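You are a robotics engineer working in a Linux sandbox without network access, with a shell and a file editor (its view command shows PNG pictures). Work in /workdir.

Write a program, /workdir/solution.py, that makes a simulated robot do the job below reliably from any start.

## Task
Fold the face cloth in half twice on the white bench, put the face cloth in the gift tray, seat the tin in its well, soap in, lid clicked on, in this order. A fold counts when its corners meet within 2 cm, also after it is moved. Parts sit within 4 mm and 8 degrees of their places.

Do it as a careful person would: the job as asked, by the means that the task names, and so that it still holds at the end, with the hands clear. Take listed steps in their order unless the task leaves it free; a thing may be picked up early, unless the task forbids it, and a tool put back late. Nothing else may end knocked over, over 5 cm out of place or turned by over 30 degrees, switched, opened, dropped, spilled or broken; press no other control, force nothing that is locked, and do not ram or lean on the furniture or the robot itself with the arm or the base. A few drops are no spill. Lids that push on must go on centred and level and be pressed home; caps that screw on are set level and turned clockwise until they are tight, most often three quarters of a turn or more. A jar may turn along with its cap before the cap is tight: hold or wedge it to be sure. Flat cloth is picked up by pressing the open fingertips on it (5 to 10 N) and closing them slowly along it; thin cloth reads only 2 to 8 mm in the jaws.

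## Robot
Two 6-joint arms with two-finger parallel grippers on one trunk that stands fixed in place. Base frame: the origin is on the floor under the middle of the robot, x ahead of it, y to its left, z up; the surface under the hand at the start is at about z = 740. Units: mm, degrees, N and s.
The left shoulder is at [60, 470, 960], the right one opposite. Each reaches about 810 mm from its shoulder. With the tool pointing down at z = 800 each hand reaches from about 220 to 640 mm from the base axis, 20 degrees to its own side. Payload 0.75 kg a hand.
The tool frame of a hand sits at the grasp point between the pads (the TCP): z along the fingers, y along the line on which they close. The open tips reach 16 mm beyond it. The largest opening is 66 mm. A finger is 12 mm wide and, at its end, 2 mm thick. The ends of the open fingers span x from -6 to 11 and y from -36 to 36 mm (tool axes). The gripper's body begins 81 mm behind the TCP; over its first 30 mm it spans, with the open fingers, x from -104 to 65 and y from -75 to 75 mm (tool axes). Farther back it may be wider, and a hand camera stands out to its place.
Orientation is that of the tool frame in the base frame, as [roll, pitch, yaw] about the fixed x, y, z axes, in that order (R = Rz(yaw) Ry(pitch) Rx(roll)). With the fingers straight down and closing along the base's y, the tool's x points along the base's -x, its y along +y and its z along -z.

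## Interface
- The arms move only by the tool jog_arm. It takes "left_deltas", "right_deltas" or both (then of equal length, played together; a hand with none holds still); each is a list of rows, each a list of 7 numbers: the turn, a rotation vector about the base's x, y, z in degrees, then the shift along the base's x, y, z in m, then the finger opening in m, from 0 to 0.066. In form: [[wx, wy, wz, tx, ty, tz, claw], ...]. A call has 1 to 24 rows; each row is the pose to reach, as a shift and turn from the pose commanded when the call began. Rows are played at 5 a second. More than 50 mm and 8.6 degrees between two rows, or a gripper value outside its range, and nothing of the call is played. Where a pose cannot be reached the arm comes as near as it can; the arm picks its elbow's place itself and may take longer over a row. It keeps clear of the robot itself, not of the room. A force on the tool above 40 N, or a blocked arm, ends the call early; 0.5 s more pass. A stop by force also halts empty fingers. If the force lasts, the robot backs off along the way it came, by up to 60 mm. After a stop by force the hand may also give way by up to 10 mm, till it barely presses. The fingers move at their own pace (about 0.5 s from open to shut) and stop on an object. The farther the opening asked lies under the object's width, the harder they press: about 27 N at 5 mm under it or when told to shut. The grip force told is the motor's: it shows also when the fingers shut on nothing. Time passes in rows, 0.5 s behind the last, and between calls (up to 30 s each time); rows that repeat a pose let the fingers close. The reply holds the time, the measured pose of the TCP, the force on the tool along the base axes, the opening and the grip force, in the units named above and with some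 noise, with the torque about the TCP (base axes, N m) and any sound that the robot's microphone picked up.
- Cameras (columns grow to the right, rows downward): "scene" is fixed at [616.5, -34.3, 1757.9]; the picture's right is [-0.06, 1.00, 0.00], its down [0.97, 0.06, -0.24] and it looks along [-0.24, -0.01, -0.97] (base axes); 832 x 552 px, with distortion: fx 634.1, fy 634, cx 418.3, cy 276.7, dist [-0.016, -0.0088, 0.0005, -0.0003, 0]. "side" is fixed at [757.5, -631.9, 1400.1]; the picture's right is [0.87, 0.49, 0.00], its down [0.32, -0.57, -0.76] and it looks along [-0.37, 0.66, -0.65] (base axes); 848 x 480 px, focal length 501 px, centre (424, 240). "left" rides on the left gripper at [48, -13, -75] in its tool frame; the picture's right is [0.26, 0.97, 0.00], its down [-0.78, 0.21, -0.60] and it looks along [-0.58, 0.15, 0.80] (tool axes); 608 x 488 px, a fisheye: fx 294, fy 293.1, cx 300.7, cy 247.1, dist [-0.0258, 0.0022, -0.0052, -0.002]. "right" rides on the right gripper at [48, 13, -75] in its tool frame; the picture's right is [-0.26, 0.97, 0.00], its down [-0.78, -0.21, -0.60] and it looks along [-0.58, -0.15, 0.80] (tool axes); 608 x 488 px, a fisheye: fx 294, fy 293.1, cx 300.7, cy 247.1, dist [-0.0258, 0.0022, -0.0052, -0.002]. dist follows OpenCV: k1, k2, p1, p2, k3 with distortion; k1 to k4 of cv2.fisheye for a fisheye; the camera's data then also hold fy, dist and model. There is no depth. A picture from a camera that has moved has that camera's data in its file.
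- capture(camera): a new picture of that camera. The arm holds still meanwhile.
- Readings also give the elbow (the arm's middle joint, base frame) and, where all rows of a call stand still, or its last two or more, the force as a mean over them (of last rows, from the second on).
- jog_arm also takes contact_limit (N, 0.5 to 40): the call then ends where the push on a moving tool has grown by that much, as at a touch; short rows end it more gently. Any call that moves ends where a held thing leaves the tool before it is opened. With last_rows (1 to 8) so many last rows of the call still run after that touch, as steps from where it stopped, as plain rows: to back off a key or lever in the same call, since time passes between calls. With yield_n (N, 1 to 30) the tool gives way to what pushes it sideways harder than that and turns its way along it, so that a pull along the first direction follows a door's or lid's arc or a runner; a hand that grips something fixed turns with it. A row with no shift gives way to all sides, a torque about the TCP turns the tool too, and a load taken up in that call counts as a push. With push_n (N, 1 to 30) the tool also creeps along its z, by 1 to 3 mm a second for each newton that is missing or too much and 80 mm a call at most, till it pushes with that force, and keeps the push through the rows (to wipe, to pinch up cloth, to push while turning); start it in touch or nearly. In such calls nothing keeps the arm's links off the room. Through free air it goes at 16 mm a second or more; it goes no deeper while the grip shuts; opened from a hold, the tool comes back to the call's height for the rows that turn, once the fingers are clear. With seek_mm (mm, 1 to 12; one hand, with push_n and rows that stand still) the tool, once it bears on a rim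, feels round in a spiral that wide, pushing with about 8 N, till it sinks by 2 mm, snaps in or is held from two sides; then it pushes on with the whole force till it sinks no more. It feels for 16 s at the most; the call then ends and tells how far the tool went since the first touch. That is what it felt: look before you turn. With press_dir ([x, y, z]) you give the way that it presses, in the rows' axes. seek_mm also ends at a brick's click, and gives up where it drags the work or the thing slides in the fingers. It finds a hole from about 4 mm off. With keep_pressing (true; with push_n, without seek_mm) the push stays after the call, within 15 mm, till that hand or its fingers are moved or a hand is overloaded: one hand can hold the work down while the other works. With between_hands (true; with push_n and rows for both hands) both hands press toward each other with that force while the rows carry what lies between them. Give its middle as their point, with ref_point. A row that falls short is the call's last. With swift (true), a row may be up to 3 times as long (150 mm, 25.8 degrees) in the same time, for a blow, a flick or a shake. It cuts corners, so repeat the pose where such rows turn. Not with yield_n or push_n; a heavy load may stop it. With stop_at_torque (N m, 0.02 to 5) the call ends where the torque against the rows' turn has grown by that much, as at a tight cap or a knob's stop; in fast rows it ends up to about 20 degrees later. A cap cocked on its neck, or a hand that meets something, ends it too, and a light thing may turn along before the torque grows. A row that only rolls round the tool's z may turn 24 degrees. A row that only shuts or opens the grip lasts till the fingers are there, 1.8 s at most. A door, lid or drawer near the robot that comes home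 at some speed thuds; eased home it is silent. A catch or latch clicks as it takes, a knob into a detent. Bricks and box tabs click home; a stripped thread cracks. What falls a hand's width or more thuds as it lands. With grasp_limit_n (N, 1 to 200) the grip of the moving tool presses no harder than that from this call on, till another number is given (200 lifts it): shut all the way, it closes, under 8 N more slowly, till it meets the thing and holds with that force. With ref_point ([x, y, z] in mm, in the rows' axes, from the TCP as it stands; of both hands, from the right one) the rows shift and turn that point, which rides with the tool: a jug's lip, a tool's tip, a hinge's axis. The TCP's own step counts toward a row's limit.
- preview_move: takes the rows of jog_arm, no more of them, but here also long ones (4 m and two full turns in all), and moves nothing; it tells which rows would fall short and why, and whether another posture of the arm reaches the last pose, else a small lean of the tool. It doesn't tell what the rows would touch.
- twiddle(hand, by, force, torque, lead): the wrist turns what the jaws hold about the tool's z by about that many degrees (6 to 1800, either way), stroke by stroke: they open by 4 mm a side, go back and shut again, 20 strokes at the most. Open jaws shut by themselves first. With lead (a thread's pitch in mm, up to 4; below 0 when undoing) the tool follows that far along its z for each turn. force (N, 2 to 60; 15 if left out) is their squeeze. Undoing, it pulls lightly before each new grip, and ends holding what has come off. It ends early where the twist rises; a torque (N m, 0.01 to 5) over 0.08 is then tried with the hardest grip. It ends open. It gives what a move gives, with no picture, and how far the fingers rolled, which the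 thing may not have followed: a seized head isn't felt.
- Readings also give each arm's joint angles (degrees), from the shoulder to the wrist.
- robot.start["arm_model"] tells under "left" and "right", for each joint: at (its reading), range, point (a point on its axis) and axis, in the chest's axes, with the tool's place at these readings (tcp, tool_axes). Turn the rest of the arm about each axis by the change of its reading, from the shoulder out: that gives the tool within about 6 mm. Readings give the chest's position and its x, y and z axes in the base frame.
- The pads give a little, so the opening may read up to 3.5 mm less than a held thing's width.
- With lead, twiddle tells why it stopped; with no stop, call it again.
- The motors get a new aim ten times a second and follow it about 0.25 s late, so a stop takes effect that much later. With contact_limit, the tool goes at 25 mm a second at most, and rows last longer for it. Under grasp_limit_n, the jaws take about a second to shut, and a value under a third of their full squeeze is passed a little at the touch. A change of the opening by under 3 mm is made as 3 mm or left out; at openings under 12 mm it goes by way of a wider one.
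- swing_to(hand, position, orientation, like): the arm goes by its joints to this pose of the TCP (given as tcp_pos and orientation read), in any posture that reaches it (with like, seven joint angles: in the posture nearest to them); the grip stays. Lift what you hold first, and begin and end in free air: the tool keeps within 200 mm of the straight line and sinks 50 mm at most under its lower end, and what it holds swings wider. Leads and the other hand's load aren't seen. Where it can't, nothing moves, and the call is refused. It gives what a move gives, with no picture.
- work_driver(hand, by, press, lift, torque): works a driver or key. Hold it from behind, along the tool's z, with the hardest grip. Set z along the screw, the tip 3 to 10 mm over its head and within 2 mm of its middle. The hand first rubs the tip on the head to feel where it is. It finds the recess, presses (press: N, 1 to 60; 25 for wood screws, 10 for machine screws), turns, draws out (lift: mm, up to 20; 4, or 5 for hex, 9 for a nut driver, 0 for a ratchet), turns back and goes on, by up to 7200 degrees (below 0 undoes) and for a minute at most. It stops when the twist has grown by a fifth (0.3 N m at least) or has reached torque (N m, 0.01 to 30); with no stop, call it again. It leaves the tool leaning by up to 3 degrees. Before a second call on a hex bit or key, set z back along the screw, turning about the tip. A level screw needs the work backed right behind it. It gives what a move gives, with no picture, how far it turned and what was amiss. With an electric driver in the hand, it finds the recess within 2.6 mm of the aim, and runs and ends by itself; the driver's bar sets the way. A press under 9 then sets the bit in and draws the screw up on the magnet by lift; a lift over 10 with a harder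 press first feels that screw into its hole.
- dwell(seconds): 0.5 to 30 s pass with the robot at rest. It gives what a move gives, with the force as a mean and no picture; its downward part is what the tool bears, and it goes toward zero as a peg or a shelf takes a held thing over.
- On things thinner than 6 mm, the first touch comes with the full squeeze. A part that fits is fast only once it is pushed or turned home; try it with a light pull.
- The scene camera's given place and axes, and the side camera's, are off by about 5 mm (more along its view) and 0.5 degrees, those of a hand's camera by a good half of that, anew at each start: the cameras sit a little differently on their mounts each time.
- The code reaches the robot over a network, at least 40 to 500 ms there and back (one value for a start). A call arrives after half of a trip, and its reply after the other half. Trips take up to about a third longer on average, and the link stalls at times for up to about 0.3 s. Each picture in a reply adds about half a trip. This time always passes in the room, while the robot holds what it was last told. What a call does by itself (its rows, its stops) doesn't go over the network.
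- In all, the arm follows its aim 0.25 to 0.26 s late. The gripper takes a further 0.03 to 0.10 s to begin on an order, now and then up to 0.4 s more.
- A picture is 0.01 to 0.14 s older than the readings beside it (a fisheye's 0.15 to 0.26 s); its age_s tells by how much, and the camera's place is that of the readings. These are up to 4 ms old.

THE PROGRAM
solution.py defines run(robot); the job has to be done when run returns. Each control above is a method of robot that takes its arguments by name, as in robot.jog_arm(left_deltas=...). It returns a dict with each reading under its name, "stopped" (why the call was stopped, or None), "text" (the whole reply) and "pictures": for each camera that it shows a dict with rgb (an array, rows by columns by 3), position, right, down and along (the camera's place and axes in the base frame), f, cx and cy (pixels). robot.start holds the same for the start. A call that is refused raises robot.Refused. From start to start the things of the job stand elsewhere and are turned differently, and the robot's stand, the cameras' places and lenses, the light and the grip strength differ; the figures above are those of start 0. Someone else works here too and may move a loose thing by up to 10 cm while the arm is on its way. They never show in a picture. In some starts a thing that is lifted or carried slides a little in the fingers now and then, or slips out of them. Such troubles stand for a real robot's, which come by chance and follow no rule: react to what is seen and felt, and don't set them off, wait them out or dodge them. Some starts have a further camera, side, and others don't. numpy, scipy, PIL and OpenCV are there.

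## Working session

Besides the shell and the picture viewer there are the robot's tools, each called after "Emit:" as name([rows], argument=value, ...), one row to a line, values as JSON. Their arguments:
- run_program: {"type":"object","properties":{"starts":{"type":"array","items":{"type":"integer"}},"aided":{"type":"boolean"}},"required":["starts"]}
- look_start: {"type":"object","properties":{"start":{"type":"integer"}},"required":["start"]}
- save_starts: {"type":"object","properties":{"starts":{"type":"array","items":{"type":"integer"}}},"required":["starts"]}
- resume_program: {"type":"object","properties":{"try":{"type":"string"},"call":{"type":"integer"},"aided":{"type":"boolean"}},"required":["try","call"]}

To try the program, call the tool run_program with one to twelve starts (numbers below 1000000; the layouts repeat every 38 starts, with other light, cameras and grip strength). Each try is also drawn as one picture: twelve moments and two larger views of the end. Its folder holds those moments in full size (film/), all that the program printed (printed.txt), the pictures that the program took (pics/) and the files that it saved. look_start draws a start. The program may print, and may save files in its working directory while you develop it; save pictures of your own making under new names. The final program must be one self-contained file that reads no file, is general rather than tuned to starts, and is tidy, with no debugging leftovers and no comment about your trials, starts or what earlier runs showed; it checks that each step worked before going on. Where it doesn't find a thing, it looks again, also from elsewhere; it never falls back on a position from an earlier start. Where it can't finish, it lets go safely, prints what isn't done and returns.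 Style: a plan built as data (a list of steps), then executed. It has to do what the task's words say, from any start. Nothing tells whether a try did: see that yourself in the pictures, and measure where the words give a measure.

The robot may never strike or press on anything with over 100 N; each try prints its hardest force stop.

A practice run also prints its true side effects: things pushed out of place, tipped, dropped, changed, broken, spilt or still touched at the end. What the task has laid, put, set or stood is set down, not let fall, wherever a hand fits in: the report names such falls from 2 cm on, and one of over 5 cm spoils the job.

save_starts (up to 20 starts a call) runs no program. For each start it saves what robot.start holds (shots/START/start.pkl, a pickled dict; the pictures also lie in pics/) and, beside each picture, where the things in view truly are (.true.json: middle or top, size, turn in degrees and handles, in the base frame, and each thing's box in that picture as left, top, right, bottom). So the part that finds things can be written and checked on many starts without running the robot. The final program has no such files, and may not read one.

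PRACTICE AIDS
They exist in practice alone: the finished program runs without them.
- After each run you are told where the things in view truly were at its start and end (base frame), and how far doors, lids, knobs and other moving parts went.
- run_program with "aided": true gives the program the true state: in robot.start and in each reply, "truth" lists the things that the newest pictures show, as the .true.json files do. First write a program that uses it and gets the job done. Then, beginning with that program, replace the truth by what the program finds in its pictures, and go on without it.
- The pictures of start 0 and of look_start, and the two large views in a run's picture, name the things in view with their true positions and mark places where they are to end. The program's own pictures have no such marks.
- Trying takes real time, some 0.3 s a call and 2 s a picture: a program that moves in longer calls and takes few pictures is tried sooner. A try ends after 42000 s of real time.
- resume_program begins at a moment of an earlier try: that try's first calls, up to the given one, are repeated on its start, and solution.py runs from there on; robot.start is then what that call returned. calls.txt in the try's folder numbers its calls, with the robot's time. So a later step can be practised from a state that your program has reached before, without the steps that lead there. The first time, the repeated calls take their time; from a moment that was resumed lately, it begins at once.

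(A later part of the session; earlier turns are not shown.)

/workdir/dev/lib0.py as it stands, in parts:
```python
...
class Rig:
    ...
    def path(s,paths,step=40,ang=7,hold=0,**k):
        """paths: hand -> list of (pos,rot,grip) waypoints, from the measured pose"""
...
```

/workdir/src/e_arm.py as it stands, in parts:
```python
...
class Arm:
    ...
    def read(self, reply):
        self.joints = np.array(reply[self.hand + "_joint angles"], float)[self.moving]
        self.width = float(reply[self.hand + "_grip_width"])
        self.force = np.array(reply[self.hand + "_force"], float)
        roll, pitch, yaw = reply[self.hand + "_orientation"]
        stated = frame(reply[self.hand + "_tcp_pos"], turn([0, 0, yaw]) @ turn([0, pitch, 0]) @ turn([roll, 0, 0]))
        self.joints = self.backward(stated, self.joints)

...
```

Emit:
run_program(starts=[152,153,154,155,156,157,158,159,160,161,162,163], aided=true)

```text
start 152: the program ran to its end; ended at 404 s after 180 calls; force stops 0; side effects: none; picture: runs/041_start152/film.png
truly, at the start (base frame, mm): face cloth middle [528.0, -172.0, 743.0], its own corners [[333.0, -66.0, 743.0], [420.0, -355.0, 743.0], [712.0, -274.0, 743.0], [626.0, 15.0, 743.0]], 100% lying open; white bench top [680.0, 190.0, 740.0], turned -90.0 degrees; gift tray top [572.0, 247.0, 745.0], turned -95.0 degrees; gift tray middle [569.0, 210.0, 754.0], turned -95.0 degrees; soap tin middle [330.0, 313.0, 760.0], turned -129.0 degrees; round soap middle [366.0, 205.0, 758.0], turned 90.0 degrees; soap tin lid middle [318.0, 130.0, 752.0], turned -172.0 degrees; tin board middle [366.0, 205.0, 743.0], turned -90.0 degrees; folded yellow t-shirt middle [504.0, 556.0, 775.0], turned -89.0 degrees;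 folded yellow t-shirt middle [521.0, 561.0, 755.0], turned -91.0 degrees; shirt board middle [510.0, 560.0, 743.0], turned -90.0 degrees
truly, at the end (base frame, mm): face cloth middle [577.0, 241.0, 761.0], its own corners [[651.0, 317.0, 752.0], [648.0, 309.0, 759.0], [651.0, 305.0, 768.0], [643.0, 307.0, 748.0]], 25% lying open; white bench top [680.0, 190.0, 740.0], turned -90.0 degrees; gift tray top [571.0, 248.0, 745.0], turned -95.0 degrees; gift tray middle [568.0, 211.0, 754.0], turned -95.0 degrees; soap tin middle [556.0, 100.0, 759.0], turned -50.0 degrees; round soap middle [558.0, 100.0, 760.0], turned 157.0 degrees; soap tin lid middle [556.0, 100.0, 770.0], turned -74.0 degrees; folded yellow t-shirt middle [504.0, 556.0, 775.0], turned -89.0 degrees; folded yellow t-shirt middle [521.0, 561.0, 755.0], turned -91.0 degrees; shirt board middle [510.0, 560.0, 743.0], turned -90.0 degrees; tin board middle [366.0, 205.0, 743.0], turned -90.0 degrees
f8 c12 aside [450.0, 14.0, 746.0]
e12

start 153: the program ran to its end; ended at 306 s after 173 calls; force stops 0; side effects: none; picture: runs/041_start153/film.png
truly, at the start (base frame, mm): face cloth middle [504.0, -229.0, 743.0], its own corners [[309.0, -124.0, 743.0], [396.0, -413.0, 743.0], [689.0, -330.0, 743.0], [601.0, -41.0, 743.0]], 100% lying open; white bench top [630.0, 140.0, 740.0], turned -90.0 degrees; gift tray top [532.0, 207.0, 745.0], turned -90.0 degrees; gift tray middle [532.0, 169.0, 754.0], turned -90.0 degrees; soap tin middle [289.0, 269.0, 760.0], turned 101.0 degrees; round soap middle [316.0, 155.0, 758.0], turned 90.0 degrees; soap tin lid middle [293.0, 33.0, 752.0], turned 10.0 degrees; tin board middle [316.0, 155.0, 743.0], turned -90.0 degrees
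truly, at the end (base frame, mm): face cloth middle [545.0, 204.0, 760.0], its own corners [[607.0, 291.0, 753.0], [609.0, 284.0, 759.0], [615.0, 271.0, 767.0], [601.0, 279.0, 748.0]], 26% lying open; white bench top [630.0, 140.0, 740.0], turned -90.0 degrees; gift tray top [531.0, 207.0, 745.0], turned -90.0 degrees; gift tray middle [531.0, 170.0, 754.0], turned -90.0 degrees; soap tin middle [531.0, 59.0, 759.0], turned 158.0 degrees; round soap middle [531.0, 58.0, 760.0], turned 144.0 degrees; soap tin lid middle [531.0, 59.0, 770.0], turned 35.0 degrees; folded yellow t-shirt middle [454.0, 506.0, 775.0], turned -89.0 degrees; folded yellow t-shirt middle [471.0, 511.0, 755.0], turned -91.0 degrees; shirt board middle [460.0, 510.0, 743.0], turned -90.0 degrees; tin board middle [316.0, 155.0, 743.0], turned -90.0 degrees
f11 c21 e21

start 154: the program ran to its end; ended at 314 s after 176 calls; force stops 0; side effects: none; picture: runs/041_start154/film.png
truly, at the start (base frame, mm): face cloth middle [535.0, -55.0, 743.0], its own corners [[354.0, 73.0, 743.0], [406.0, -224.0, 743.0], [706.0, -178.0, 743.0], [654.0, 119.0, 743.0]], 100% lying open; white bench top [680.0, 290.0, 740.0], turned -90.0 degrees; gift tray top [560.0, 337.0, 745.0], turned -95.0 degrees; gift tray middle [557.0, 300.0, 754.0], turned -95.0 degrees; soap tin middle [366.0, 395.0, 760.0], turned 90.0 degrees; round soap middle [366.0, 305.0, 758.0], turned 90.0 degrees; soap tin lid middle [340.0, 192.0, 752.0], turned 126.0 degrees; tin board middle [366.0, 305.0, 743.0], turned -90.0 degrees; folded yellow t-shirt middle [504.0, 656.0, 775.0], turned -89.0 degrees; folded yellow t-shirt middle [521.0, 661.0, 755.0], turned -91.0 degrees; shirt board middle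 [510.0, 660.0, 743.0], turned -90.0 degrees
truly, at the end (base frame, mm): face cloth middle [568.0, 329.0, 759.0], its own corners [[646.0, 404.0, 751.0], [642.0, 393.0, 759.0], [647.0, 388.0, 767.0], [644.0, 391.0, 748.0]], 27% lying open; white bench top [680.0, 290.0, 740.0], turned -90.0 degrees; gift tray top [560.0, 337.0, 745.0], turned -95.0 degrees; gift tray middle [557.0, 300.0, 754.0], turned -95.0 degrees; soap tin middle [545.0, 188.0, 759.0], turned 154.0 degrees; round soap middle [546.0, 187.0, 760.0], turned 29.0 degrees; soap tin lid middle [545.0, 188.0, 770.0], turned -158.0 degrees; tin board middle [366.0, 305.0, 743.0], turned -90.0 degrees; folded yellow t-shirt middle [504.0, 656.0, 775.0], turned -89.0 degrees; folded yellow t-shirt middle [521.0, 661.0, 755.0], turned -91.0 degrees; shirt board middle [510.0, 660.0, 743.0], turned -90.0 degrees
f10 c16 e16

start 155: the program ran to its end; ended at 255 s after 149 calls; force stops 0; side effects: none; picture: runs/041_start155/film.png
truly, at the start (base frame, mm): face cloth middle [547.0, -192.0, 743.0], its own corners [[358.0, -76.0, 743.0], [430.0, -370.0, 743.0], [726.0, -303.0, 743.0], [654.0, -10.0, 743.0]], 100% lying open; white bench top [680.0, 190.0, 740.0], turned -90.0 degrees; gift tray top [585.0, 233.0, 745.0], turned -105.0 degrees; gift tray middle [575.0, 197.0, 754.0], turned -105.0 degrees; soap tin middle [311.0, 336.0, 758.0], turned 29.0 degrees; round soap middle [366.0, 205.0, 758.0], turned 90.0 degrees; soap tin lid middle [332.0, 109.0, 752.0], turned -157.0 degrees; tin board middle [366.0, 205.0, 743.0], turned -90.0 degrees
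truly, at the end (base frame, mm): face cloth middle [593.0, 226.0, 759.0], its own corners [[681.0, 284.0, 752.0], [682.0, 279.0, 758.0], [682.0, 266.0, 766.0], [677.0, 273.0, 748.0]], 27% lying open; white bench top [680.0, 190.0, 740.0], turned -90.0 degrees; gift tray top [585.0, 233.0, 745.0], turned -105.0 degrees; gift tray middle [575.0, 197.0, 754.0], turned -105.0 degrees; soap tin middle [546.0, 89.0, 759.0], turned 120.0 degrees; round soap middle [546.0, 89.0, 760.0], turned 154.0 degrees; soap tin lid middle [546.0, 89.0, 770.0], turned -101.0 degrees; folded yellow t-shirt middle [503.0, 556.0, 775.0], turned -89.0 degrees; folded yellow t-shirt middle [520.0, 561.0, 755.0], turned -91.0 degrees; shirt board middle [510.0, 560.0, 743.0], turned -90.0 degrees; tin board middle [366.0, 205.0, 743.0], turned -90.0 degrees
f13 c18 e18

start 156: the program ran to its end; ended at 333 s after 181 calls; force stops 0; side effects: none; picture: runs/041_start156/film.png
truly, at the start (base frame, mm): face cloth middle [502.0, -126.0, 743.0], its own corners [[343.0, 29.0, 743.0], [348.0, -273.0, 743.0], [651.0, -275.0, 743.0], [647.0, 27.0, 743.0]], 100% lying open; white bench top [680.0, 290.0, 740.0], turned -90.0 degrees; gift tray top [565.0, 348.0, 745.0], turned -90.0 degrees; gift tray middle [564.0, 311.0, 754.0], turned -90.0 degrees; soap tin middle [352.0, 421.0, 760.0], turned 68.0 degrees; round soap middle [366.0, 305.0, 758.0], turned 90.0 degrees; soap tin lid middle [331.0, 190.0, 752.0], turned 15.0 degrees; tin board middle [366.0, 305.0, 743.0], turned -90.0 degrees; folded yellow t-shirt middle [504.0, 656.0, 775.0], turned -89.0 degrees; folded yellow t-shirt middle [521.0, 661.0, 755.0], turned -91.0 degrees; shirt board middle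 [510.0, 660.0, 743.0], turned -90.0 degrees
truly, at the end (base frame, mm): face cloth middle [572.0, 341.0, 762.0], its own corners [[644.0, 409.0, 748.0], [642.0, 409.0, 754.0], [649.0, 402.0, 761.0], [615.0, 427.0, 748.0]], 26% lying open; white bench top [680.0, 290.0, 740.0], turned -90.0 degrees; gift tray top [564.0, 348.0, 745.0], turned -90.0 degrees; gift tray middle [564.0, 311.0, 754.0], turned -90.0 degrees; soap tin middle [563.0, 199.0, 759.0], turned 127.0 degrees; round soap middle [564.0, 199.0, 760.0], turned 37.0 degrees; soap tin lid middle [563.0, 199.0, 770.0], turned 113.0 degrees; tin board middle [366.0, 305.0, 743.0], turned -90.0 degrees; folded yellow t-shirt middle [504.0, 656.0, 775.0], turned -89.0 degrees; folded yellow t-shirt middle [521.0, 661.0, 755.0], turned -91.0 degrees; shirt board middle [510.0, 660.0, 743.0], turned -90.0 degrees
f9 c42 aside [459.0, 104.0, 746.0]
e42

start 157: the program ran to its end; ended at 399 s after 204 calls; force stops 0; side effects: none; picture: runs/041_start157/film.png
truly, at the start (base frame, mm): face cloth middle [569.0, -114.0, 743.0], its own corners [[411.0, 41.0, 743.0], [414.0, -261.0, 743.0], [718.0, -263.0, 743.0], [714.0, 39.0, 743.0]], 100% lying open; white bench top [730.0, 290.0, 740.0], turned -90.0 degrees; gift tray top [622.0, 327.0, 745.0], turned -88.0 degrees; gift tray middle [623.0, 289.0, 754.0], turned -88.0 degrees; soap tin middle [409.0, 383.0, 760.0], turned 87.0 degrees; round soap middle [404.0, 293.0, 758.0], turned 87.0 degrees; soap tin lid middle [399.0, 203.0, 752.0], turned 87.0 degrees; tin board middle [404.0, 293.0, 743.0], turned -93.0 degrees
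truly, at the end (base frame, mm): face cloth middle [630.0, 312.0, 759.0], its own corners [[696.0, 389.0, 748.0], [695.0, 396.0, 752.0], [696.0, 387.0, 765.0], [700.0, 367.0, 748.0]], 28% lying open; white bench top [730.0, 290.0, 740.0], turned -90.0 degrees; gift tray top [622.0, 328.0, 745.0], turned -89.0 degrees; gift tray middle [622.0, 290.0, 754.0], turned -89.0 degrees; soap tin middle [624.0, 179.0, 759.0], turned 134.0 degrees; round soap middle [625.0, 178.0, 760.0], turned 170.0 degrees; soap tin lid middle [624.0, 179.0, 770.0], turned 156.0 degrees; tin board middle [404.0, 293.0, 743.0], turned -93.0 degrees; folded yellow t-shirt middle [554.0, 656.0, 775.0], turned -89.0 degrees; folded yellow t-shirt middle [571.0, 661.0, 755.0], turned -91.0 degrees; shirt board middle [560.0, 660.0, 743.0], turned -90.0 degrees
f22 c29 put the soap in the tin: move stopped: stopped in row 4 (left hand): the held thing left the tool; the commanded pose is now the measured one
put the soap in the tin: not achieved in this attempt
put the soap in the tin: move stopped: stopped in row 7 (left hand): the held thing left the tool; the commanded pose is now the measured one
put the soap in the tin: not achieved in this attempt
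e29

start 158: the program ran to its end; ended at 386 s after 199 calls; force stops 0; side effects: none; picture: runs/041_start158/film.png
truly, at the start (base frame, mm): face cloth middle [519.0, -187.0, 743.0], its own corners [[384.0, -11.0, 743.0], [345.0, -311.0, 743.0], [646.0, -355.0, 743.0], [684.0, -55.0, 743.0]], 100% lying open; white bench top [680.0, 190.0, 740.0], turned -90.0 degrees; gift tray top [579.0, 237.0, 745.0], turned -94.0 degrees; gift tray middle [576.0, 199.0, 754.0], turned -94.0 degrees; soap tin middle [333.0, 311.0, 760.0], turned 63.0 degrees; round soap middle [366.0, 205.0, 758.0], turned 90.0 degrees; soap tin lid middle [315.0, 105.0, 751.0], turned 104.0 degrees; tin board middle [366.0, 205.0, 743.0], turned -90.0 degrees; folded yellow t-shirt middle [503.0, 556.0, 775.0], turned -89.0 degrees; folded yellow t-shirt middle [520.0, 561.0, 755.0], turned -91.0 degrees; shirt board middle [510.0, 560.0, 743.0], turned -90.0 degrees
truly, at the end (base frame, mm): face cloth middle [583.0, 226.0, 759.0], its own corners [[659.0, 298.0, 751.0], [655.0, 293.0, 758.0], [660.0, 283.0, 767.0], [650.0, 288.0, 748.0]], 26% lying open; white bench top [680.0, 190.0, 740.0], turned -90.0 degrees; gift tray top [579.0, 237.0, 745.0], turned -94.0 degrees; gift tray middle [576.0, 199.0, 754.0], turned -94.0 degrees; soap tin middle [568.0, 88.0, 759.0], turned 109.0 degrees; round soap middle [567.0, 89.0, 760.0], turned 153.0 degrees; soap tin lid middle [568.0, 88.0, 770.0], turned -163.0 degrees; folded yellow t-shirt middle [503.0, 556.0, 775.0], turned -89.0 degrees; folded yellow t-shirt middle [520.0, 561.0, 755.0], turned -91.0 degrees; shirt board middle [510.0, 560.0, 743.0], turned -90.0 degrees; tin board middle [366.0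, 205.0, 743.0], turned -90.0 degrees
f10 c15 e15

start 159: the program ran to its end; ended at 279 s after 159 calls; force stops 0; side effects: none; picture: runs/041_start159/film.png
truly, at the start (base frame, mm): face cloth middle [561.0, -174.0, 743.0], its own corners [[403.0, -19.0, 743.0], [406.0, -321.0, 743.0], [710.0, -323.0, 743.0], [706.0, -21.0, 743.0]], 100% lying open; white bench top [680.0, 190.0, 740.0], turned -90.0 degrees; gift tray top [570.0, 228.0, 745.0], turned -99.0 degrees; gift tray middle [564.0, 191.0, 754.0], turned -99.0 degrees; soap tin middle [363.0, 273.0, 760.0], turned 89.0 degrees; round soap middle [361.0, 183.0, 758.0], turned 89.0 degrees; soap tin lid middle [316.0, 55.0, 750.0], turned -169.0 degrees; tin board middle [361.0, 183.0, 743.0], turned -91.0 degrees; folded yellow t-shirt middle [504.0, 556.0, 775.0], turned -89.0 degrees; folded yellow t-shirt middle [521.0, 561.0, 755.0], turned -91.0 degrees
truly, at the end (base frame, mm): face cloth middle [574.0, 222.0, 759.0], its own corners [[656.0, 290.0, 752.0], [650.0, 288.0, 758.0], [653.0, 279.0, 768.0], [649.0, 280.0, 748.0]], 26% lying open; white bench top [680.0, 190.0, 740.0], turned -90.0 degrees; gift tray top [568.0, 229.0, 745.0], turned -100.0 degrees; gift tray middle [562.0, 193.0, 754.0], turned -100.0 degrees; soap tin middle [542.0, 83.0, 759.0], turned 144.0 degrees; round soap middle [543.0, 82.0, 760.0], turned 154.0 degrees; soap tin lid middle [542.0, 83.0, 770.0], turned -168.0 degrees; folded yellow t-shirt middle [504.0, 556.0, 775.0], turned -89.0 degrees; folded yellow t-shirt middle [521.0, 561.0, 755.0], turned -91.0 degrees; shirt board middle [510.0, 560.0, 743.0], turned -90.0 degrees; tin board middle [361.0, 183.0, 743.0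], turned -91.0 degrees
f11 c12 e12

start 160: the program ran to its end; ended at 388 s after 222 calls; force stops 0; side effects: none; picture: runs/041_start160/film.png
truly, at the start (base frame, mm): face cloth middle [515.0, -216.0, 743.0], its own corners [[352.0, -65.0, 743.0], [365.0, -367.0, 743.0], [668.0, -361.0, 743.0], [656.0, -59.0, 743.0]], 100% lying open; white bench top [680.0, 190.0, 740.0], turned -90.0 degrees; gift tray top [564.0, 229.0, 745.0], turned -83.0 degrees; gift tray middle [569.0, 191.0, 754.0], turned -83.0 degrees; soap tin middle [286.0, 289.0, 756.0], turned -81.0 degrees; round soap middle [351.0, 195.0, 758.0], turned 90.0 degrees; soap tin lid middle [317.0, 109.0, 752.0], turned -119.0 degrees; tin board middle [351.0, 195.0, 743.0], turned -90.0 degrees; folded yellow t-shirt middle [504.0, 556.0, 775.0], turned -89.0 degrees; folded yellow t-shirt middle [521.0, 561.0, 755.0], turned -91.0 degrees; shirt board middle [510.0, 560.0, 743.0], turned -90.0 degrees
truly, at the end (base frame, mm): face cloth middle [574.0, 221.0, 758.0], its own corners [[639.0, 300.0, 753.0], [637.0, 303.0, 757.0], [645.0, 291.0, 767.0], [638.0, 293.0, 748.0]], 27% lying open; white bench top [680.0, 190.0, 740.0], turned -90.0 degrees; gift tray top [564.0, 229.0, 745.0], turned -83.0 degrees; gift tray middle [569.0, 191.0, 754.0], turned -83.0 degrees; soap tin middle [582.0, 81.0, 759.0], turned 20.0 degrees; round soap middle [582.0, 82.0, 760.0], turned 155.0 degrees; soap tin lid middle [497.0, -31.0, 746.0], turned -50.0 degrees; folded yellow t-shirt middle [504.0, 556.0, 775.0], turned -89.0 degrees; folded yellow t-shirt middle [521.0, 561.0, 755.0], turned -91.0 degrees; shirt board middle [510.0, 560.0, 743.0], turned -90.0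 degrees; tin board middle [351.0, 195.0, 743.0], turned -90.0 degrees
f18 c14 aside [497.0, -31.0, 746.0]
set the lid on the tin: the lid is out of reach
set the lid on the tin: not achieved in this attempt
set the lid on the tin: the lid is out of reach
set the lid on the tin: not achieved in this attempt
set the lid on the tin: the lid is out of reach
set the lid on the tin: not achieved in this attempt
set the lid on the tin: the lid is out of reach
set the lid on the tin: not achieved in this attempt
set the lid on the tin: the lid is out of reach
set the lid on the tin: not achieved in this attempt
set the lid on the tin: the lid is out of reach
set the lid on the tin: not achieved in this attempt
FAILED set the lid on the tin
e14

start 161: the program ran to its end; ended at 333 s after 162 calls; force stops 0; side effects: none; picture: runs/041_start161/film.png
truly, at the start (base frame, mm): face cloth middle [456.0, -69.0, 743.0], its own corners [[299.0, 87.0, 743.0], [300.0, -215.0, 743.0], [604.0, -219.0, 743.0], [602.0, 83.0, 743.0]], 100% lying open; white bench top [630.0, 290.0, 740.0], turned -90.0 degrees; gift tray top [521.0, 356.0, 745.0], turned -91.0 degrees; gift tray middle [520.0, 318.0, 754.0], turned -91.0 degrees; soap tin middle [289.0, 445.0, 759.0], turned -29.0 degrees; round soap middle [316.0, 305.0, 758.0], turned 90.0 degrees; soap tin lid middle [274.0, 185.0, 751.0], turned -123.0 degrees; tin board middle [316.0, 305.0, 743.0], turned -90.0 degrees; folded yellow t-shirt middle [454.0, 656.0, 775.0], turned -89.0 degrees; folded yellow t-shirt middle [471.0, 661.0, 755.0], turned -91.0 degrees; shirt board middle [460.0, 660.0, 743.0], turned -90.0 degrees
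truly, at the end (base frame, mm): face cloth middle [524.0, 348.0, 761.0], its own corners [[590.0, 432.0, 753.0], [589.0, 423.0, 759.0], [599.0, 411.0, 765.0], [581.0, 423.0, 748.0]], 26% lying open; white bench top [630.0, 290.0, 740.0], turned -90.0 degrees; gift tray top [520.0, 356.0, 745.0], turned -91.0 degrees; gift tray middle [520.0, 318.0, 754.0], turned -91.0 degrees; soap tin middle [516.0, 207.0, 759.0], turned 5.0 degrees; round soap middle [515.0, 207.0, 760.0], turned 173.0 degrees; soap tin lid middle [516.0, 207.0, 770.0], turned -20.0 degrees; folded yellow t-shirt middle [454.0, 656.0, 775.0], turned -89.0 degrees; tin board middle [316.0, 305.0, 743.0], turned -90.0 degrees; folded yellow t-shirt middle [471.0, 661.0, 755.0], turned -91.0 degrees; shirt board middle [460.0, 660.0, 743.0], turned -90.0 degrees
f12 c22 e22

start 162: the program ran to its end; ended at 313 s after 162 calls; force stops 0; side effects: none; picture: runs/041_start162/film.png
truly, at the start (base frame, mm): face cloth middle [541.0, -204.0, 743.0], its own corners [[408.0, -27.0, 743.0], [366.0, -326.0, 743.0], [666.0, -374.0, 743.0], [707.0, -75.0, 743.0]], 100% lying open; white bench top [680.0, 190.0, 740.0], turned -90.0 degrees; gift tray top [573.0, 240.0, 745.0], turned -90.0 degrees; gift tray middle [572.0, 203.0, 754.0], turned -90.0 degrees; soap tin middle [324.0, 330.0, 760.0], turned 124.0 degrees; round soap middle [366.0, 205.0, 758.0], turned 90.0 degrees; soap tin lid middle [343.0, 114.0, 752.0], turned -164.0 degrees; tin board middle [366.0, 205.0, 743.0], turned -90.0 degrees; folded yellow t-shirt middle [503.0, 556.0, 775.0], turned -89.0 degrees; folded yellow t-shirt middle [520.0, 561.0, 755.0], turned -91.0 degrees; shirt board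 middle [510.0, 560.0, 743.0], turned -90.0 degrees
truly, at the end (base frame, mm): face cloth middle [577.0, 235.0, 760.0], its own corners [[645.0, 320.0, 753.0], [638.0, 309.0, 759.0], [642.0, 308.0, 766.0], [637.0, 309.0, 748.0]], 25% lying open; white bench top [680.0, 190.0, 740.0], turned -90.0 degrees; gift tray top [571.0, 241.0, 745.0], turned -91.0 degrees; gift tray middle [571.0, 204.0, 754.0], turned -91.0 degrees; soap tin middle [569.0, 92.0, 759.0], turned -163.0 degrees; round soap middle [568.0, 93.0, 760.0], turned 156.0 degrees; soap tin lid middle [569.0, 92.0, 770.0], turned -87.0 degrees; folded yellow t-shirt middle [503.0, 556.0, 775.0], turned -89.0 degrees; folded yellow t-shirt middle [520.0, 561.0, 755.0], turned -91.0 degrees; shirt board middle [510.0, 560.0, 743.0], turned -90.0 degrees; tin board middle [366.0, 205.0, 743.0], turned -90.0 degrees
f13 c12 e13

start 163: the program ran to its end; ended at 342 s after 195 calls; force stops 0; side effects: none; picture: runs/041_start163/film.png
truly, at the start (base frame, mm): face cloth middle [516.0, -167.0, 743.0], its own corners [[356.0, -14.0, 743.0], [363.0, -316.0, 743.0], [667.0, -314.0, 743.0], [659.0, -12.0, 743.0]], 100% lying open; white bench top [680.0, 190.0, 740.0], turned -90.0 degrees; gift tray top [556.0, 244.0, 745.0], turned -86.0 degrees; gift tray middle [558.0, 207.0, 754.0], turned -86.0 degrees; soap tin middle [325.0, 339.0, 760.0], turned -92.0 degrees; round soap middle [366.0, 205.0, 758.0], turned 90.0 degrees; soap tin lid middle [366.0, 115.0, 752.0], turned 90.0 degrees; tin board middle [366.0, 205.0, 743.0], turned -90.0 degrees; folded yellow t-shirt middle [504.0, 556.0, 775.0], turned -89.0 degrees; folded yellow t-shirt middle [521.0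, 561.0, 755.0], turned -91.0 degrees; shirt board middle [510.0, 560.0, 743.0], turned -90.0 degrees
truly, at the end (base frame, mm): face cloth middle [565.0, 240.0, 759.0], its own corners [[631.0, 318.0, 748.0], [628.0, 318.0, 754.0], [630.0, 316.0, 764.0], [637.0, 295.0, 748.0]], 27% lying open; white bench top [680.0, 190.0, 740.0], turned -90.0 degrees; gift tray top [556.0, 243.0, 745.0], turned -86.0 degrees; gift tray middle [559.0, 206.0, 754.0], turned -86.0 degrees; soap tin middle [567.0, 95.0, 759.0], turned -41.0 degrees; round soap middle [568.0, 96.0, 760.0], turned 161.0 degrees; soap tin lid middle [567.0, 95.0, 770.0], turned 142.0 degrees; folded yellow t-shirt middle [504.0, 556.0, 775.0], turned -89.0 degrees; folded yellow t-shirt middle [521.0, 561.0, 755.0], turned -91.0 degrees; shirt board middle [510.0, 560.0, 743.0], turned -90.0 degrees; tin board middle [366.0, 205.0, 743.0], turned -90.0 degrees
f16 c24 e24
```

```bash
cd /workdir
cat dev/t68.py; python3 dev/t68.py 041; python3 dev/t68.py 034;  python3 dev/t68.py 032
```

```text
from ld import *
load(globals())
I=lambda a:' '.join('%3d'%round(x) for x in np.ravel(a))
keys=sys.argv[2].split(',') if len(sys.argv)>2 else []; rows=[]
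for run in sorted(glob.glob('runs/%s_*'%sys.argv[1]),key=lambda r:int(r.split('start')[1])):
    st=run.split('start')[1]
    R=Replay(run[5:]); pr=R.d['extra'].get('probe',[]); idx=[i for i,p in enumerate(pr) if p[0]=='fold2']+[len(pr)]
    for cyc,(i,j) in enumerate(zip(idx,idx[1:])):
        Q=pr[j-1][7]; K=None; g={}
        for p in pr[i:j]:
            if p[5] is not None: K=p[5]
            w=p[4]['left']; g.setdefault(p[0],(place(inverse(K),p[2]),place(inverse(K)@p[8]['left'],[(3.5,w/2+2,16),(3.5,-w/2,16)]),w))
        if 'carried' not in g: continue
        a,b=g['fold2'][0],g['carried'][0]; sp=lambda c:np.linalg.norm(c[:,None,:2]-c[:,:2],axis=2).max()
        d=(b-b[2])-(a-a[2]); o=[3,0,1]
        rows.append((I([Q[k] for k in keys]),'%3s.%d'%(st,cyc),I([g[t][1][0,2] for t in('touch3','down3','open3')]),I([g['pinch3'][2],g['down3'][2]]),I((a-a[2])[o,:2]),I(d[o,0]),I(d[o,1]),I(b[:,:2].mean(0)),I(b[[3,0,1,2],2]),I([sp(a),sp(b)])))
print(keys,'|st|lo z touch,down,open|w|before c3 c0 c1 (xy rel c2)|dx 3 0 1|dy 3 0 1|mean|z|spread')
for r in sorted(rows): print(*r,sep='|')
[] |st|lo z touch,down,open|w|before c3 c0 c1 (xy rel c2)|dx 3 0 1|dy 3 0 1|mean|z|spread
|152.0|  2  32  13| 12  11|  1   4  -7   4  -7   0| -2  -5   3|-12  -6  -4| -1  -7|  3   7  14  23|  9  13
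|153.0|  4  34  14| 16  13| -4   3 -10   3 -11   0| -4  -9  -2|-18 -12  -7| -7  -1|  3   8  14  22| 11  21
|154.0|  2  31  10| 12  11|  1   2  -9   2  -5  -2| -4  -7   1| -5  -5  -3|  3   2|  3   6  14  22| 10  16
|155.0|  1  31  12| 13  12| -5  -2  -7   1 -13  -1|  0 -10   1| -5  -7  -2|  2   5|  3   7  13  21| 13  18
|156.0|  2  30  11| 13  12| -3  -1  -8  -4  -9  -3|-22   2   2|-33  -1  -4|  5  -3|  3   3   9  16|  9  42
|157.0|  3  32  13|  9   9| 13  10   3   9  -9   4|  8  -5   1| -8 -10  -6| 12   0|  3   3   7  20| 23  29
|158.0|  4  30  10| 13  12| -2   0 -10   2  -8  -2| -2  -5  -2|-10  -4  -4|  8  -3|  3   6  13  22| 10  15
|159.0|  1  28   9| 14  12|  1   5  -6   6  -9  -1| -1  -5   1| -9  -5  -4|  0  -4|  3   7  13  23| 12  12
|160.0|  2  34  15| 13  12|  7   0   4   3 -11  -2|-10 -14  -2| -7  -8  -5|  8   6|  3   8  12  22| 18  14
|161.0|  2  30  10| 12  11| -6  -3 -12  -3 -11  -5| -5  -9  -1|-15  -7  -5| -1  -9|  3   8  14  20| 12  23
|162.0|  2  32  11| 13  12|  5   7  -7   2  -1   1| -7  -5  -1|-11   1  -4| -3  -9|  3   8  14  21| 13  12
|163.0|  4  33  12| 10   9|  9   9   0   7  -6   2| 12  -2   4| -4  -6  -4|  6   5|  3   3   9  19| 17  25[ WARN:0@0.028] global loadsave.cpp:275 findDecoder imread_('/workdir/runs/034_start115/pics/000_scene.png'): can't open/read file: check file path/integrity
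Traceback (most recent call last):
  File "/workdir/dev/t68.py", line 7, in <module>
    R=Replay(run[5:]); pr=R.d['extra'].get('probe',[]); idx=[i for i,p in enumerate(pr) if p[0]=='fold2']+[len(pr)]
  File "/workdir/dev/ld.py", line 37, in __init__
    if 'rgb' not in p: p['rgb']=s.rgb(0,c) if 'source' not in s.d else cv2.imread('/workdir/runs/%s/pics/000_%s.png'%(s.d['source'],c))[:,:,::-1].copy()
                                ~~~~~^^^^^
  File "/workdir/dev/ld.py", line 42, in rgb
    return cv2.imread(f)[:,:,::-1].copy()
           ~~~~~~~~~~~~~^^^^^^^^^^
TypeError: 'NoneType' object is not subscriptable
[ WARN:0@0.027] global loadsave.cpp:275 findDecoder imread_('/workdir/runs/032_start76/pics/000_scene.png'): can't open/read file: check file path/integrity
Traceback (most recent call last):
  File "/workdir/dev/t68.py", line 7, in <module>
    R=Replay(run[5:]); pr=R.d['extra'].get('probe',[]); idx=[i for i,p in enumerate(pr) if p[0]=='fold2']+[len(pr)]
  File "/workdir/dev/ld.py", line 37, in __init__
    if 'rgb' not in p: p['rgb']=s.rgb(0,c) if 'source' not in s.d else cv2.imread('/workdir/runs/%s/pics/000_%s.png'%(s.d['source'],c))[:,:,::-1].copy()
                                ~~~~~^^^^^
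  File "/workdir/dev/ld.py", line 42, in rgb
    return cv2.imread(f)[:,:,::-1].copy()
           ~~~~~~~~~~~~~^^^^^^^^^^
TypeError: 'NoneType' object is not subscriptable
```

```bash
cd /workdir; python3 - <<'E'
p='dev/ld.py'; s=open(p).read()
s=s.replace("    return cv2.imread(f)[:,:,::-1].copy()","    return cv2.imread(f)[:,:,::-1].copy() if __import__('os').path.exists(f) else np.zeros((8,8,3),np.uint8)")
s=s.replace("if 'source' not in s.d else cv2.imread('/workdir/runs/%s/pics/000_%s.png'%(s.d['source'],c))[:,:,::-1].copy()","")
open(p,'w').write(s)
E
sed -n 28,50p dev/ld.py; python3 dev/t68.py 034;  python3 dev/t68.py 032 | grep -E '\.0\|'; cat dev/t70.py; python3 dev/t70.py 041
```

```text
        c=v.project(crop[0])*scale; r=crop[1]*scale; im=np.pad(im,((r,r),(r,r),(0,0))); im=im[int(c[1]):int(c[1])+2*r,int(c[0]):int(c[0])+2*r]
    return im
class Replay:
    class Refused(Exception): pass
    def __init__(s,run):
        import cv2,re
        s.dir='/workdir/runs/'+run; s.d=pickle.load(open(s.dir+'/log.pkl','rb')); s.log=s.d['log']; s.n=0
        s.start=s.d.get('start') or start(int(re.search(r'start(\d+)',run).group(1)))
        for c,p in s.start['pictures'].items():
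            if 'rgb' not in p: p['rgb']=s.rgb(0,c) 
    def rgb(s,n,c):
        import cv2
        fs=[f for f in sorted(glob.glob(s.dir+'/pics/*.png')) if '/000_' not in f]
        f=fs[s.captures().index(n)] if n else f'{s.dir}/pics/000_{c}.png'; assert c in f.split('/')[-1]
        return cv2.imread(f)[:,:,::-1].copy() if __import__('os').path.exists(f) else np.zeros((8,8,3),np.uint8)
    def reply(s,n):
        r=dict(s.log[n-1][2]); r['pictures']={c:{**p,'rgb':s.rgb(n,c)} for c,p in r.get('pictures',{}).items()}; return r
    def __getattr__(s,name):
        def call(**k):
            s.n+=1; assert s.log[s.n-1][0]==name,(s.n,name,s.log[s.n-1][0]); return s.reply(s.n)
        return call
    def truth(s,n):
        out={}
[] |st|lo z touch,down,open|w|before c3 c0 c1 (xy rel c2)|dx 3 0 1|dy 3 0 1|mean|z|spread
|115.0|  2  31  10|  9   8|  9  10   2   9 -10  -2| 18   7   7| -2  -1  -4| 14 -13|  3   3   4  16| 22  33
|122.0|  2  32  11| 11  11|  1   0  -6  -1  -9  -3|-11 -10  -4|-17  -3  -3| -4  -2|  3   7  13  20| 10  20
|124.0|  2  30  10| 12  11| 13  11   1  16  -9  17| 13   5   3| -7 -11  -8| 21  -6|  3   7  14  32| 22  32
|125.0|  3  29  10| 14  12|  5   4  -6   1  -4  -2| -5  -8   0| -4  -2  -3| -5   3|  3   4  13  23| 11  14
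|129.0|  1  31  11| 12  11|  3   1   0   3 -12  -6|-17  -2  -1|-18  -5  -4|  5  -6|  3   7  10  18| 17  22
|131.0|  1  32  12| 11  10|  2   3  -5   4  -9  -2|  2  -6   3|-14  -7  -2|  1  -7|  3   5  12  21| 12  17
|133.0|  1  32  12| 13  12| -4   4 -10  -1 -10  -2| -2  -6  -1|-13  -8  -5|  2  -3|  3   7  14  22| 10  18
|136.0|  1  26   6| 12  11|  0   6  -6   2  -8  -3| 16   9   6| -2   3  -2| 17   2|  3   4   6  22| 12  20
|137.0|  3  31  11| 11  10| -1  -1  -7  -2 -13  -4|  0  -5   0| -2  -6  -2|  8   6|  3   5  12  21| 14  14
|138.0|  1  32  12|  9   9|  6   4   0   7 -11  -1| 10   1   2|-15  -8  -7| 13  -2|  5   9  12  25| 18  26
|139.0|  1  28   8| 13  12| -8   0 -11   2 -13   0| -1  -4   1| -9  -8  -6| -4  -2|  3   8  14  22| 13  16
|151.0|  1  28   9| 14  11| -3   0  -9   2 -12  -4| 16  11   6|  1   2  -2| 10   0|  3   3   4  19| 13  20
| 76.0|  2  31  10| 12  12| -5   5 -10   7 -10  -1| -5  -4  -1|-14  -7  -9| -5 -11|  3   8  14  21| 12  15
| 78.0|  1  28   9| 13  12| -1   1  -9   0 -12  -4| -8  -2   1|-16  -1  -2|  3 -10|  3   8  14  20| 13  17
| 79.0|  2  33  14| 13  12| -5   4 -11   2 -10  -1| -5  -4  -1|-11  -8  -6| -3  -4|  3   8  14  22| 11  16
| 80.0|  3  31  12| 10   9|  5   5  -3   3 -10   0|  3  -3   4| -8  -3  -3|  5   3|  3   4  10  22| 16  14
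| 81.0|  3  32  14| 12  11|  1   5  -8   5  -8  -2| -4  -5   2|-13  -7  -5| -4  -7|  3   7  14  21| 11  13
| 85.0|  3  31  11| 12  12|-18  -7 -16  -4 -15  -3| -3  -6  -2|-14  -4  -7| -1  -2|  3   8  14  21| 20  30
| 88.0|  2  32  13| 12  11|  4   6  -4   4  -7  -3|-13 -14  -4|-18  -9  -5| -7  -4|  3   7  14  21| 14  18
| 89.0|  2  29  10| 13  12|  0   3  -7  -2  -9  -2| -5  -7  -1| -9  -5  -3| -2   1|  3   7  14  22| 10  16
| 92.0|  6  31  10| 12  11| -5   2 -12  -1 -11   0|  2  -3   2|-14  -6  -3|  1  -1|  3  14  13  22| 12  16
| 97.0|  3  28   9| 11  10|  1   2  -7   2  -9   1| -6  -2   0| -7   1  -2| -1   9|  3   8  14  23| 10   9
|102.0|  0  32  14| 12  11|  0   1  -5   4 -11  -1| -8 -13  -2|-10 -10  -4| -2  -3|  3   7  13  21| 11  19
|107.0|  2  31  12| 13  12|  2  11  -7   8  -7   1| -7 -12  -1|-13  -7  -7| -6 -11|  3   5  15  23| 13  19
from ld import *
load(globals())
I=lambda a:' '.join('%3d'%round(x) for x in np.ravel(a))
rows=[];X=[]
for rn in sys.argv[1].split(','):
  for run in sorted(glob.glob('runs/%s_*'%rn),key=lambda r:int(r.split('start')[1])):
    d=pickle.load(open(run+'/log.pkl','rb')); pr=d['extra'].get('probe',[]); g={}
    for p in pr: g.setdefault(p[0],p)
    if 'fold2' not in g: continue
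    K=g['fold2'][5]; Ki=inverse(K); c=place(Ki,g['fold2'][2]); f1=place(Ki,g['fold1'][2]); l2=g['lift2']; dn=g['down2']; cd=place(Ki,dn[2]); tip=place(Ki,dn[3]['right'])
    l=place(Ki,l2[2]); lt=place(Ki,l2[3]['right'])
    naim=sum(p[0]=='aim2' for p in pr); aim=[p for p in pr if p[0]=='aim2'][-1]
    r=(c-c[2])[[3,0,1],:2]; X.append(r.ravel())
    rows.append((round(r[0,0]),rn,run.split('start')[1].rjust(3),I(r),'f1 c0-c3',I((f1[0]-f1[3])[:2]),'c1-c2',I((f1[1]-f1[2])[:2]),'w2 %.1f'%dn[4]['right'],'tip-c3',I(tip-cd[3]),'est-c3',I((place(Ki,aim[5][0])-cd[3])[:2]),'c2-tip',I(cd[2]-tip),'c2end-tip',I((c[2]-tip)[:2]),'z',I(c[[1,2],2]),naim))
for r in sorted(rows): print(*r[1:])
X=np.array(X); print(X.mean(0).round(1),X.std(0).round(1)); np.save('/tmp/folds.npy',X)
041 161  -6  -3 -12  -3 -11  -5 f1 c0-c3  -8   0 c1-c2 -10  -3 w2 6.1 tip-c3  40 -72  18 est-c3  -1   2 c2-tip   9  68  29 c2end-tip -31  74 z  14  22 2
041 155  -5  -2  -7   1 -13  -1 f1 c0-c3  -1   2 c1-c2  -8   3 w2 6.2 tip-c3  35 -76  16 est-c3   0   1 c2-tip  27  63  35 c2end-tip -29  76 z  14  23 2
041 153  -4   3 -10   3 -11   0 f1 c0-c3  -8  -2 c1-c2 -10   3 w2 6.2 tip-c3  39 -76  17 est-c3  -1  -3 c2-tip  30  57  30 c2end-tip -35  72 z  15  23 2
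041 156  -3  -1  -8  -4  -9  -3 f1 c0-c3  -6  -4 c1-c2  -7   0 w2 6.4 tip-c3  39 -74  17 est-c3   0   1 c2-tip  22  57  38 c2end-tip -36  75 z  14  21 2
041 158  -2   0 -10   2  -8  -2 f1 c0-c3  -9   1 c1-c2 -11  -1 w2 6.4 tip-c3  36 -71  18 est-c3  -2   3 c2-tip  28  59  27 c2end-tip -26  71 z  15  22 2
041 152   1   4  -7   4  -7   0 f1 c0-c3  -9  -1 c1-c2 -14   5 w2 6.1 tip-c3  39 -74  19 est-c3  -2   2 c2-tip  33  57  17 c2end-tip -40  70 z  14  25 2
041 154   1   2  -9   2  -5  -2 f1 c0-c3 -11  -2 c1-c2 -13   1 w2 6.6 tip-c3  38 -72  17 est-c3  -4   0 c2-tip  21  52  39 c2end-tip -39  71 z  15  21 2
041 159   1   5  -6   6  -9  -1 f1 c0-c3  -8   0 c1-c2  -9   3 w2 6.2 tip-c3  36 -75  17 est-c3  -5   0 c2-tip  24  49  37 c2end-tip -37  70 z  14  23 2
041 162   5   7  -7   2  -1   1 f1 c0-c3 -14  -6 c1-c2 -16   3 w2 6.5 tip-c3  43 -73  16 est-c3  -6   1 c2-tip  27  61   9 c2end-tip -47  65 z  14  23 2
041 160   7   0   4   3 -11  -2 f1 c0-c3  -3   2 c1-c2  -5   2 w2 6.4 tip-c3  37 -70  17 est-c3   0   4 c2-tip  20  58  33 c2end-tip -44  70 z  11  22 2
041 163   9   9   0   7  -6   2 f1 c0-c3 -10  -3 c1-c2 -11   6 w2 6.0 tip-c3  42 -70  18 est-c3  -2   1 c2-tip  21  60   5 c2end-tip -51  62 z  13  23 2
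041 157  13  10   3   9  -9   4 f1 c0-c3 -11  -3 c1-c2 -10   5 w2 5.8 tip-c3  37 -73  21 est-c3  -4   1 c2-tip  31  52   7 c2end-tip -50  63 z  12  22 2
[ 1.4  2.8 -5.7  2.8 -8.3 -0.7] [5.7 4.1 5.  3.6 3.1 2.3]
```

```bash
cd /workdir; cat dev/t67.py | head -30; python3 dev/t67.py 041 fold2,touch3,under3,pinch3,lift3,hang3,down3,open3,carried 0 156,153,159,157,163 2>&1 | cut -c1-200
```

```text
from ld import *
load(globals())
I=lambda a:' '.join('%3d'%round(x) for x in np.ravel(a))
tags=sys.argv[2].split(','); cycles=[int(c) for c in sys.argv[3]]
for run in sorted(glob.glob('runs/%s_*'%sys.argv[1]),key=lambda r:int(r.split('start')[1])):
    st=run.split('start')[1]
    if sys.argv[4:] and st not in sys.argv[4:]: continue
    R=Replay(run[5:]); pr=R.d['extra']['probe']; idx=[i for i,p in enumerate(pr) if p[0]=='fold2']+[len(pr)]
    for cyc,(i,j) in enumerate(zip(idx,idx[1:])):
        if cyc not in cycles: continue
        Q=pr[j-1][7]; print(st,'cyc',cyc,{k:Q[k] for k in('gap','steep','tip3','lean') if k in Q}); K=None; seen=set()
        for p in pr[i:j]:
            if p[5] is not None: K=p[5]
            if p[0] not in tags or p[0] in seen: continue
            seen.add(p[0]); c=place(inverse(K),p[2]); w=p[4]['left']; t=place(inverse(K)@p[8]['left'],[(3.5,w/2+2,16),(3.5,-w/2,16)])
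            print('   %-8s'%p[0],' |'.join(I(c[k]) for k in(3,0,1,2)),'|| lo',I(t[0]),'up',I(t[1,[0,2]]),'w %4.1f'%w,'s %d'%np.linalg.norm(p[2][:,None,:2]-p[2][:,:2],axis=2).max())
```

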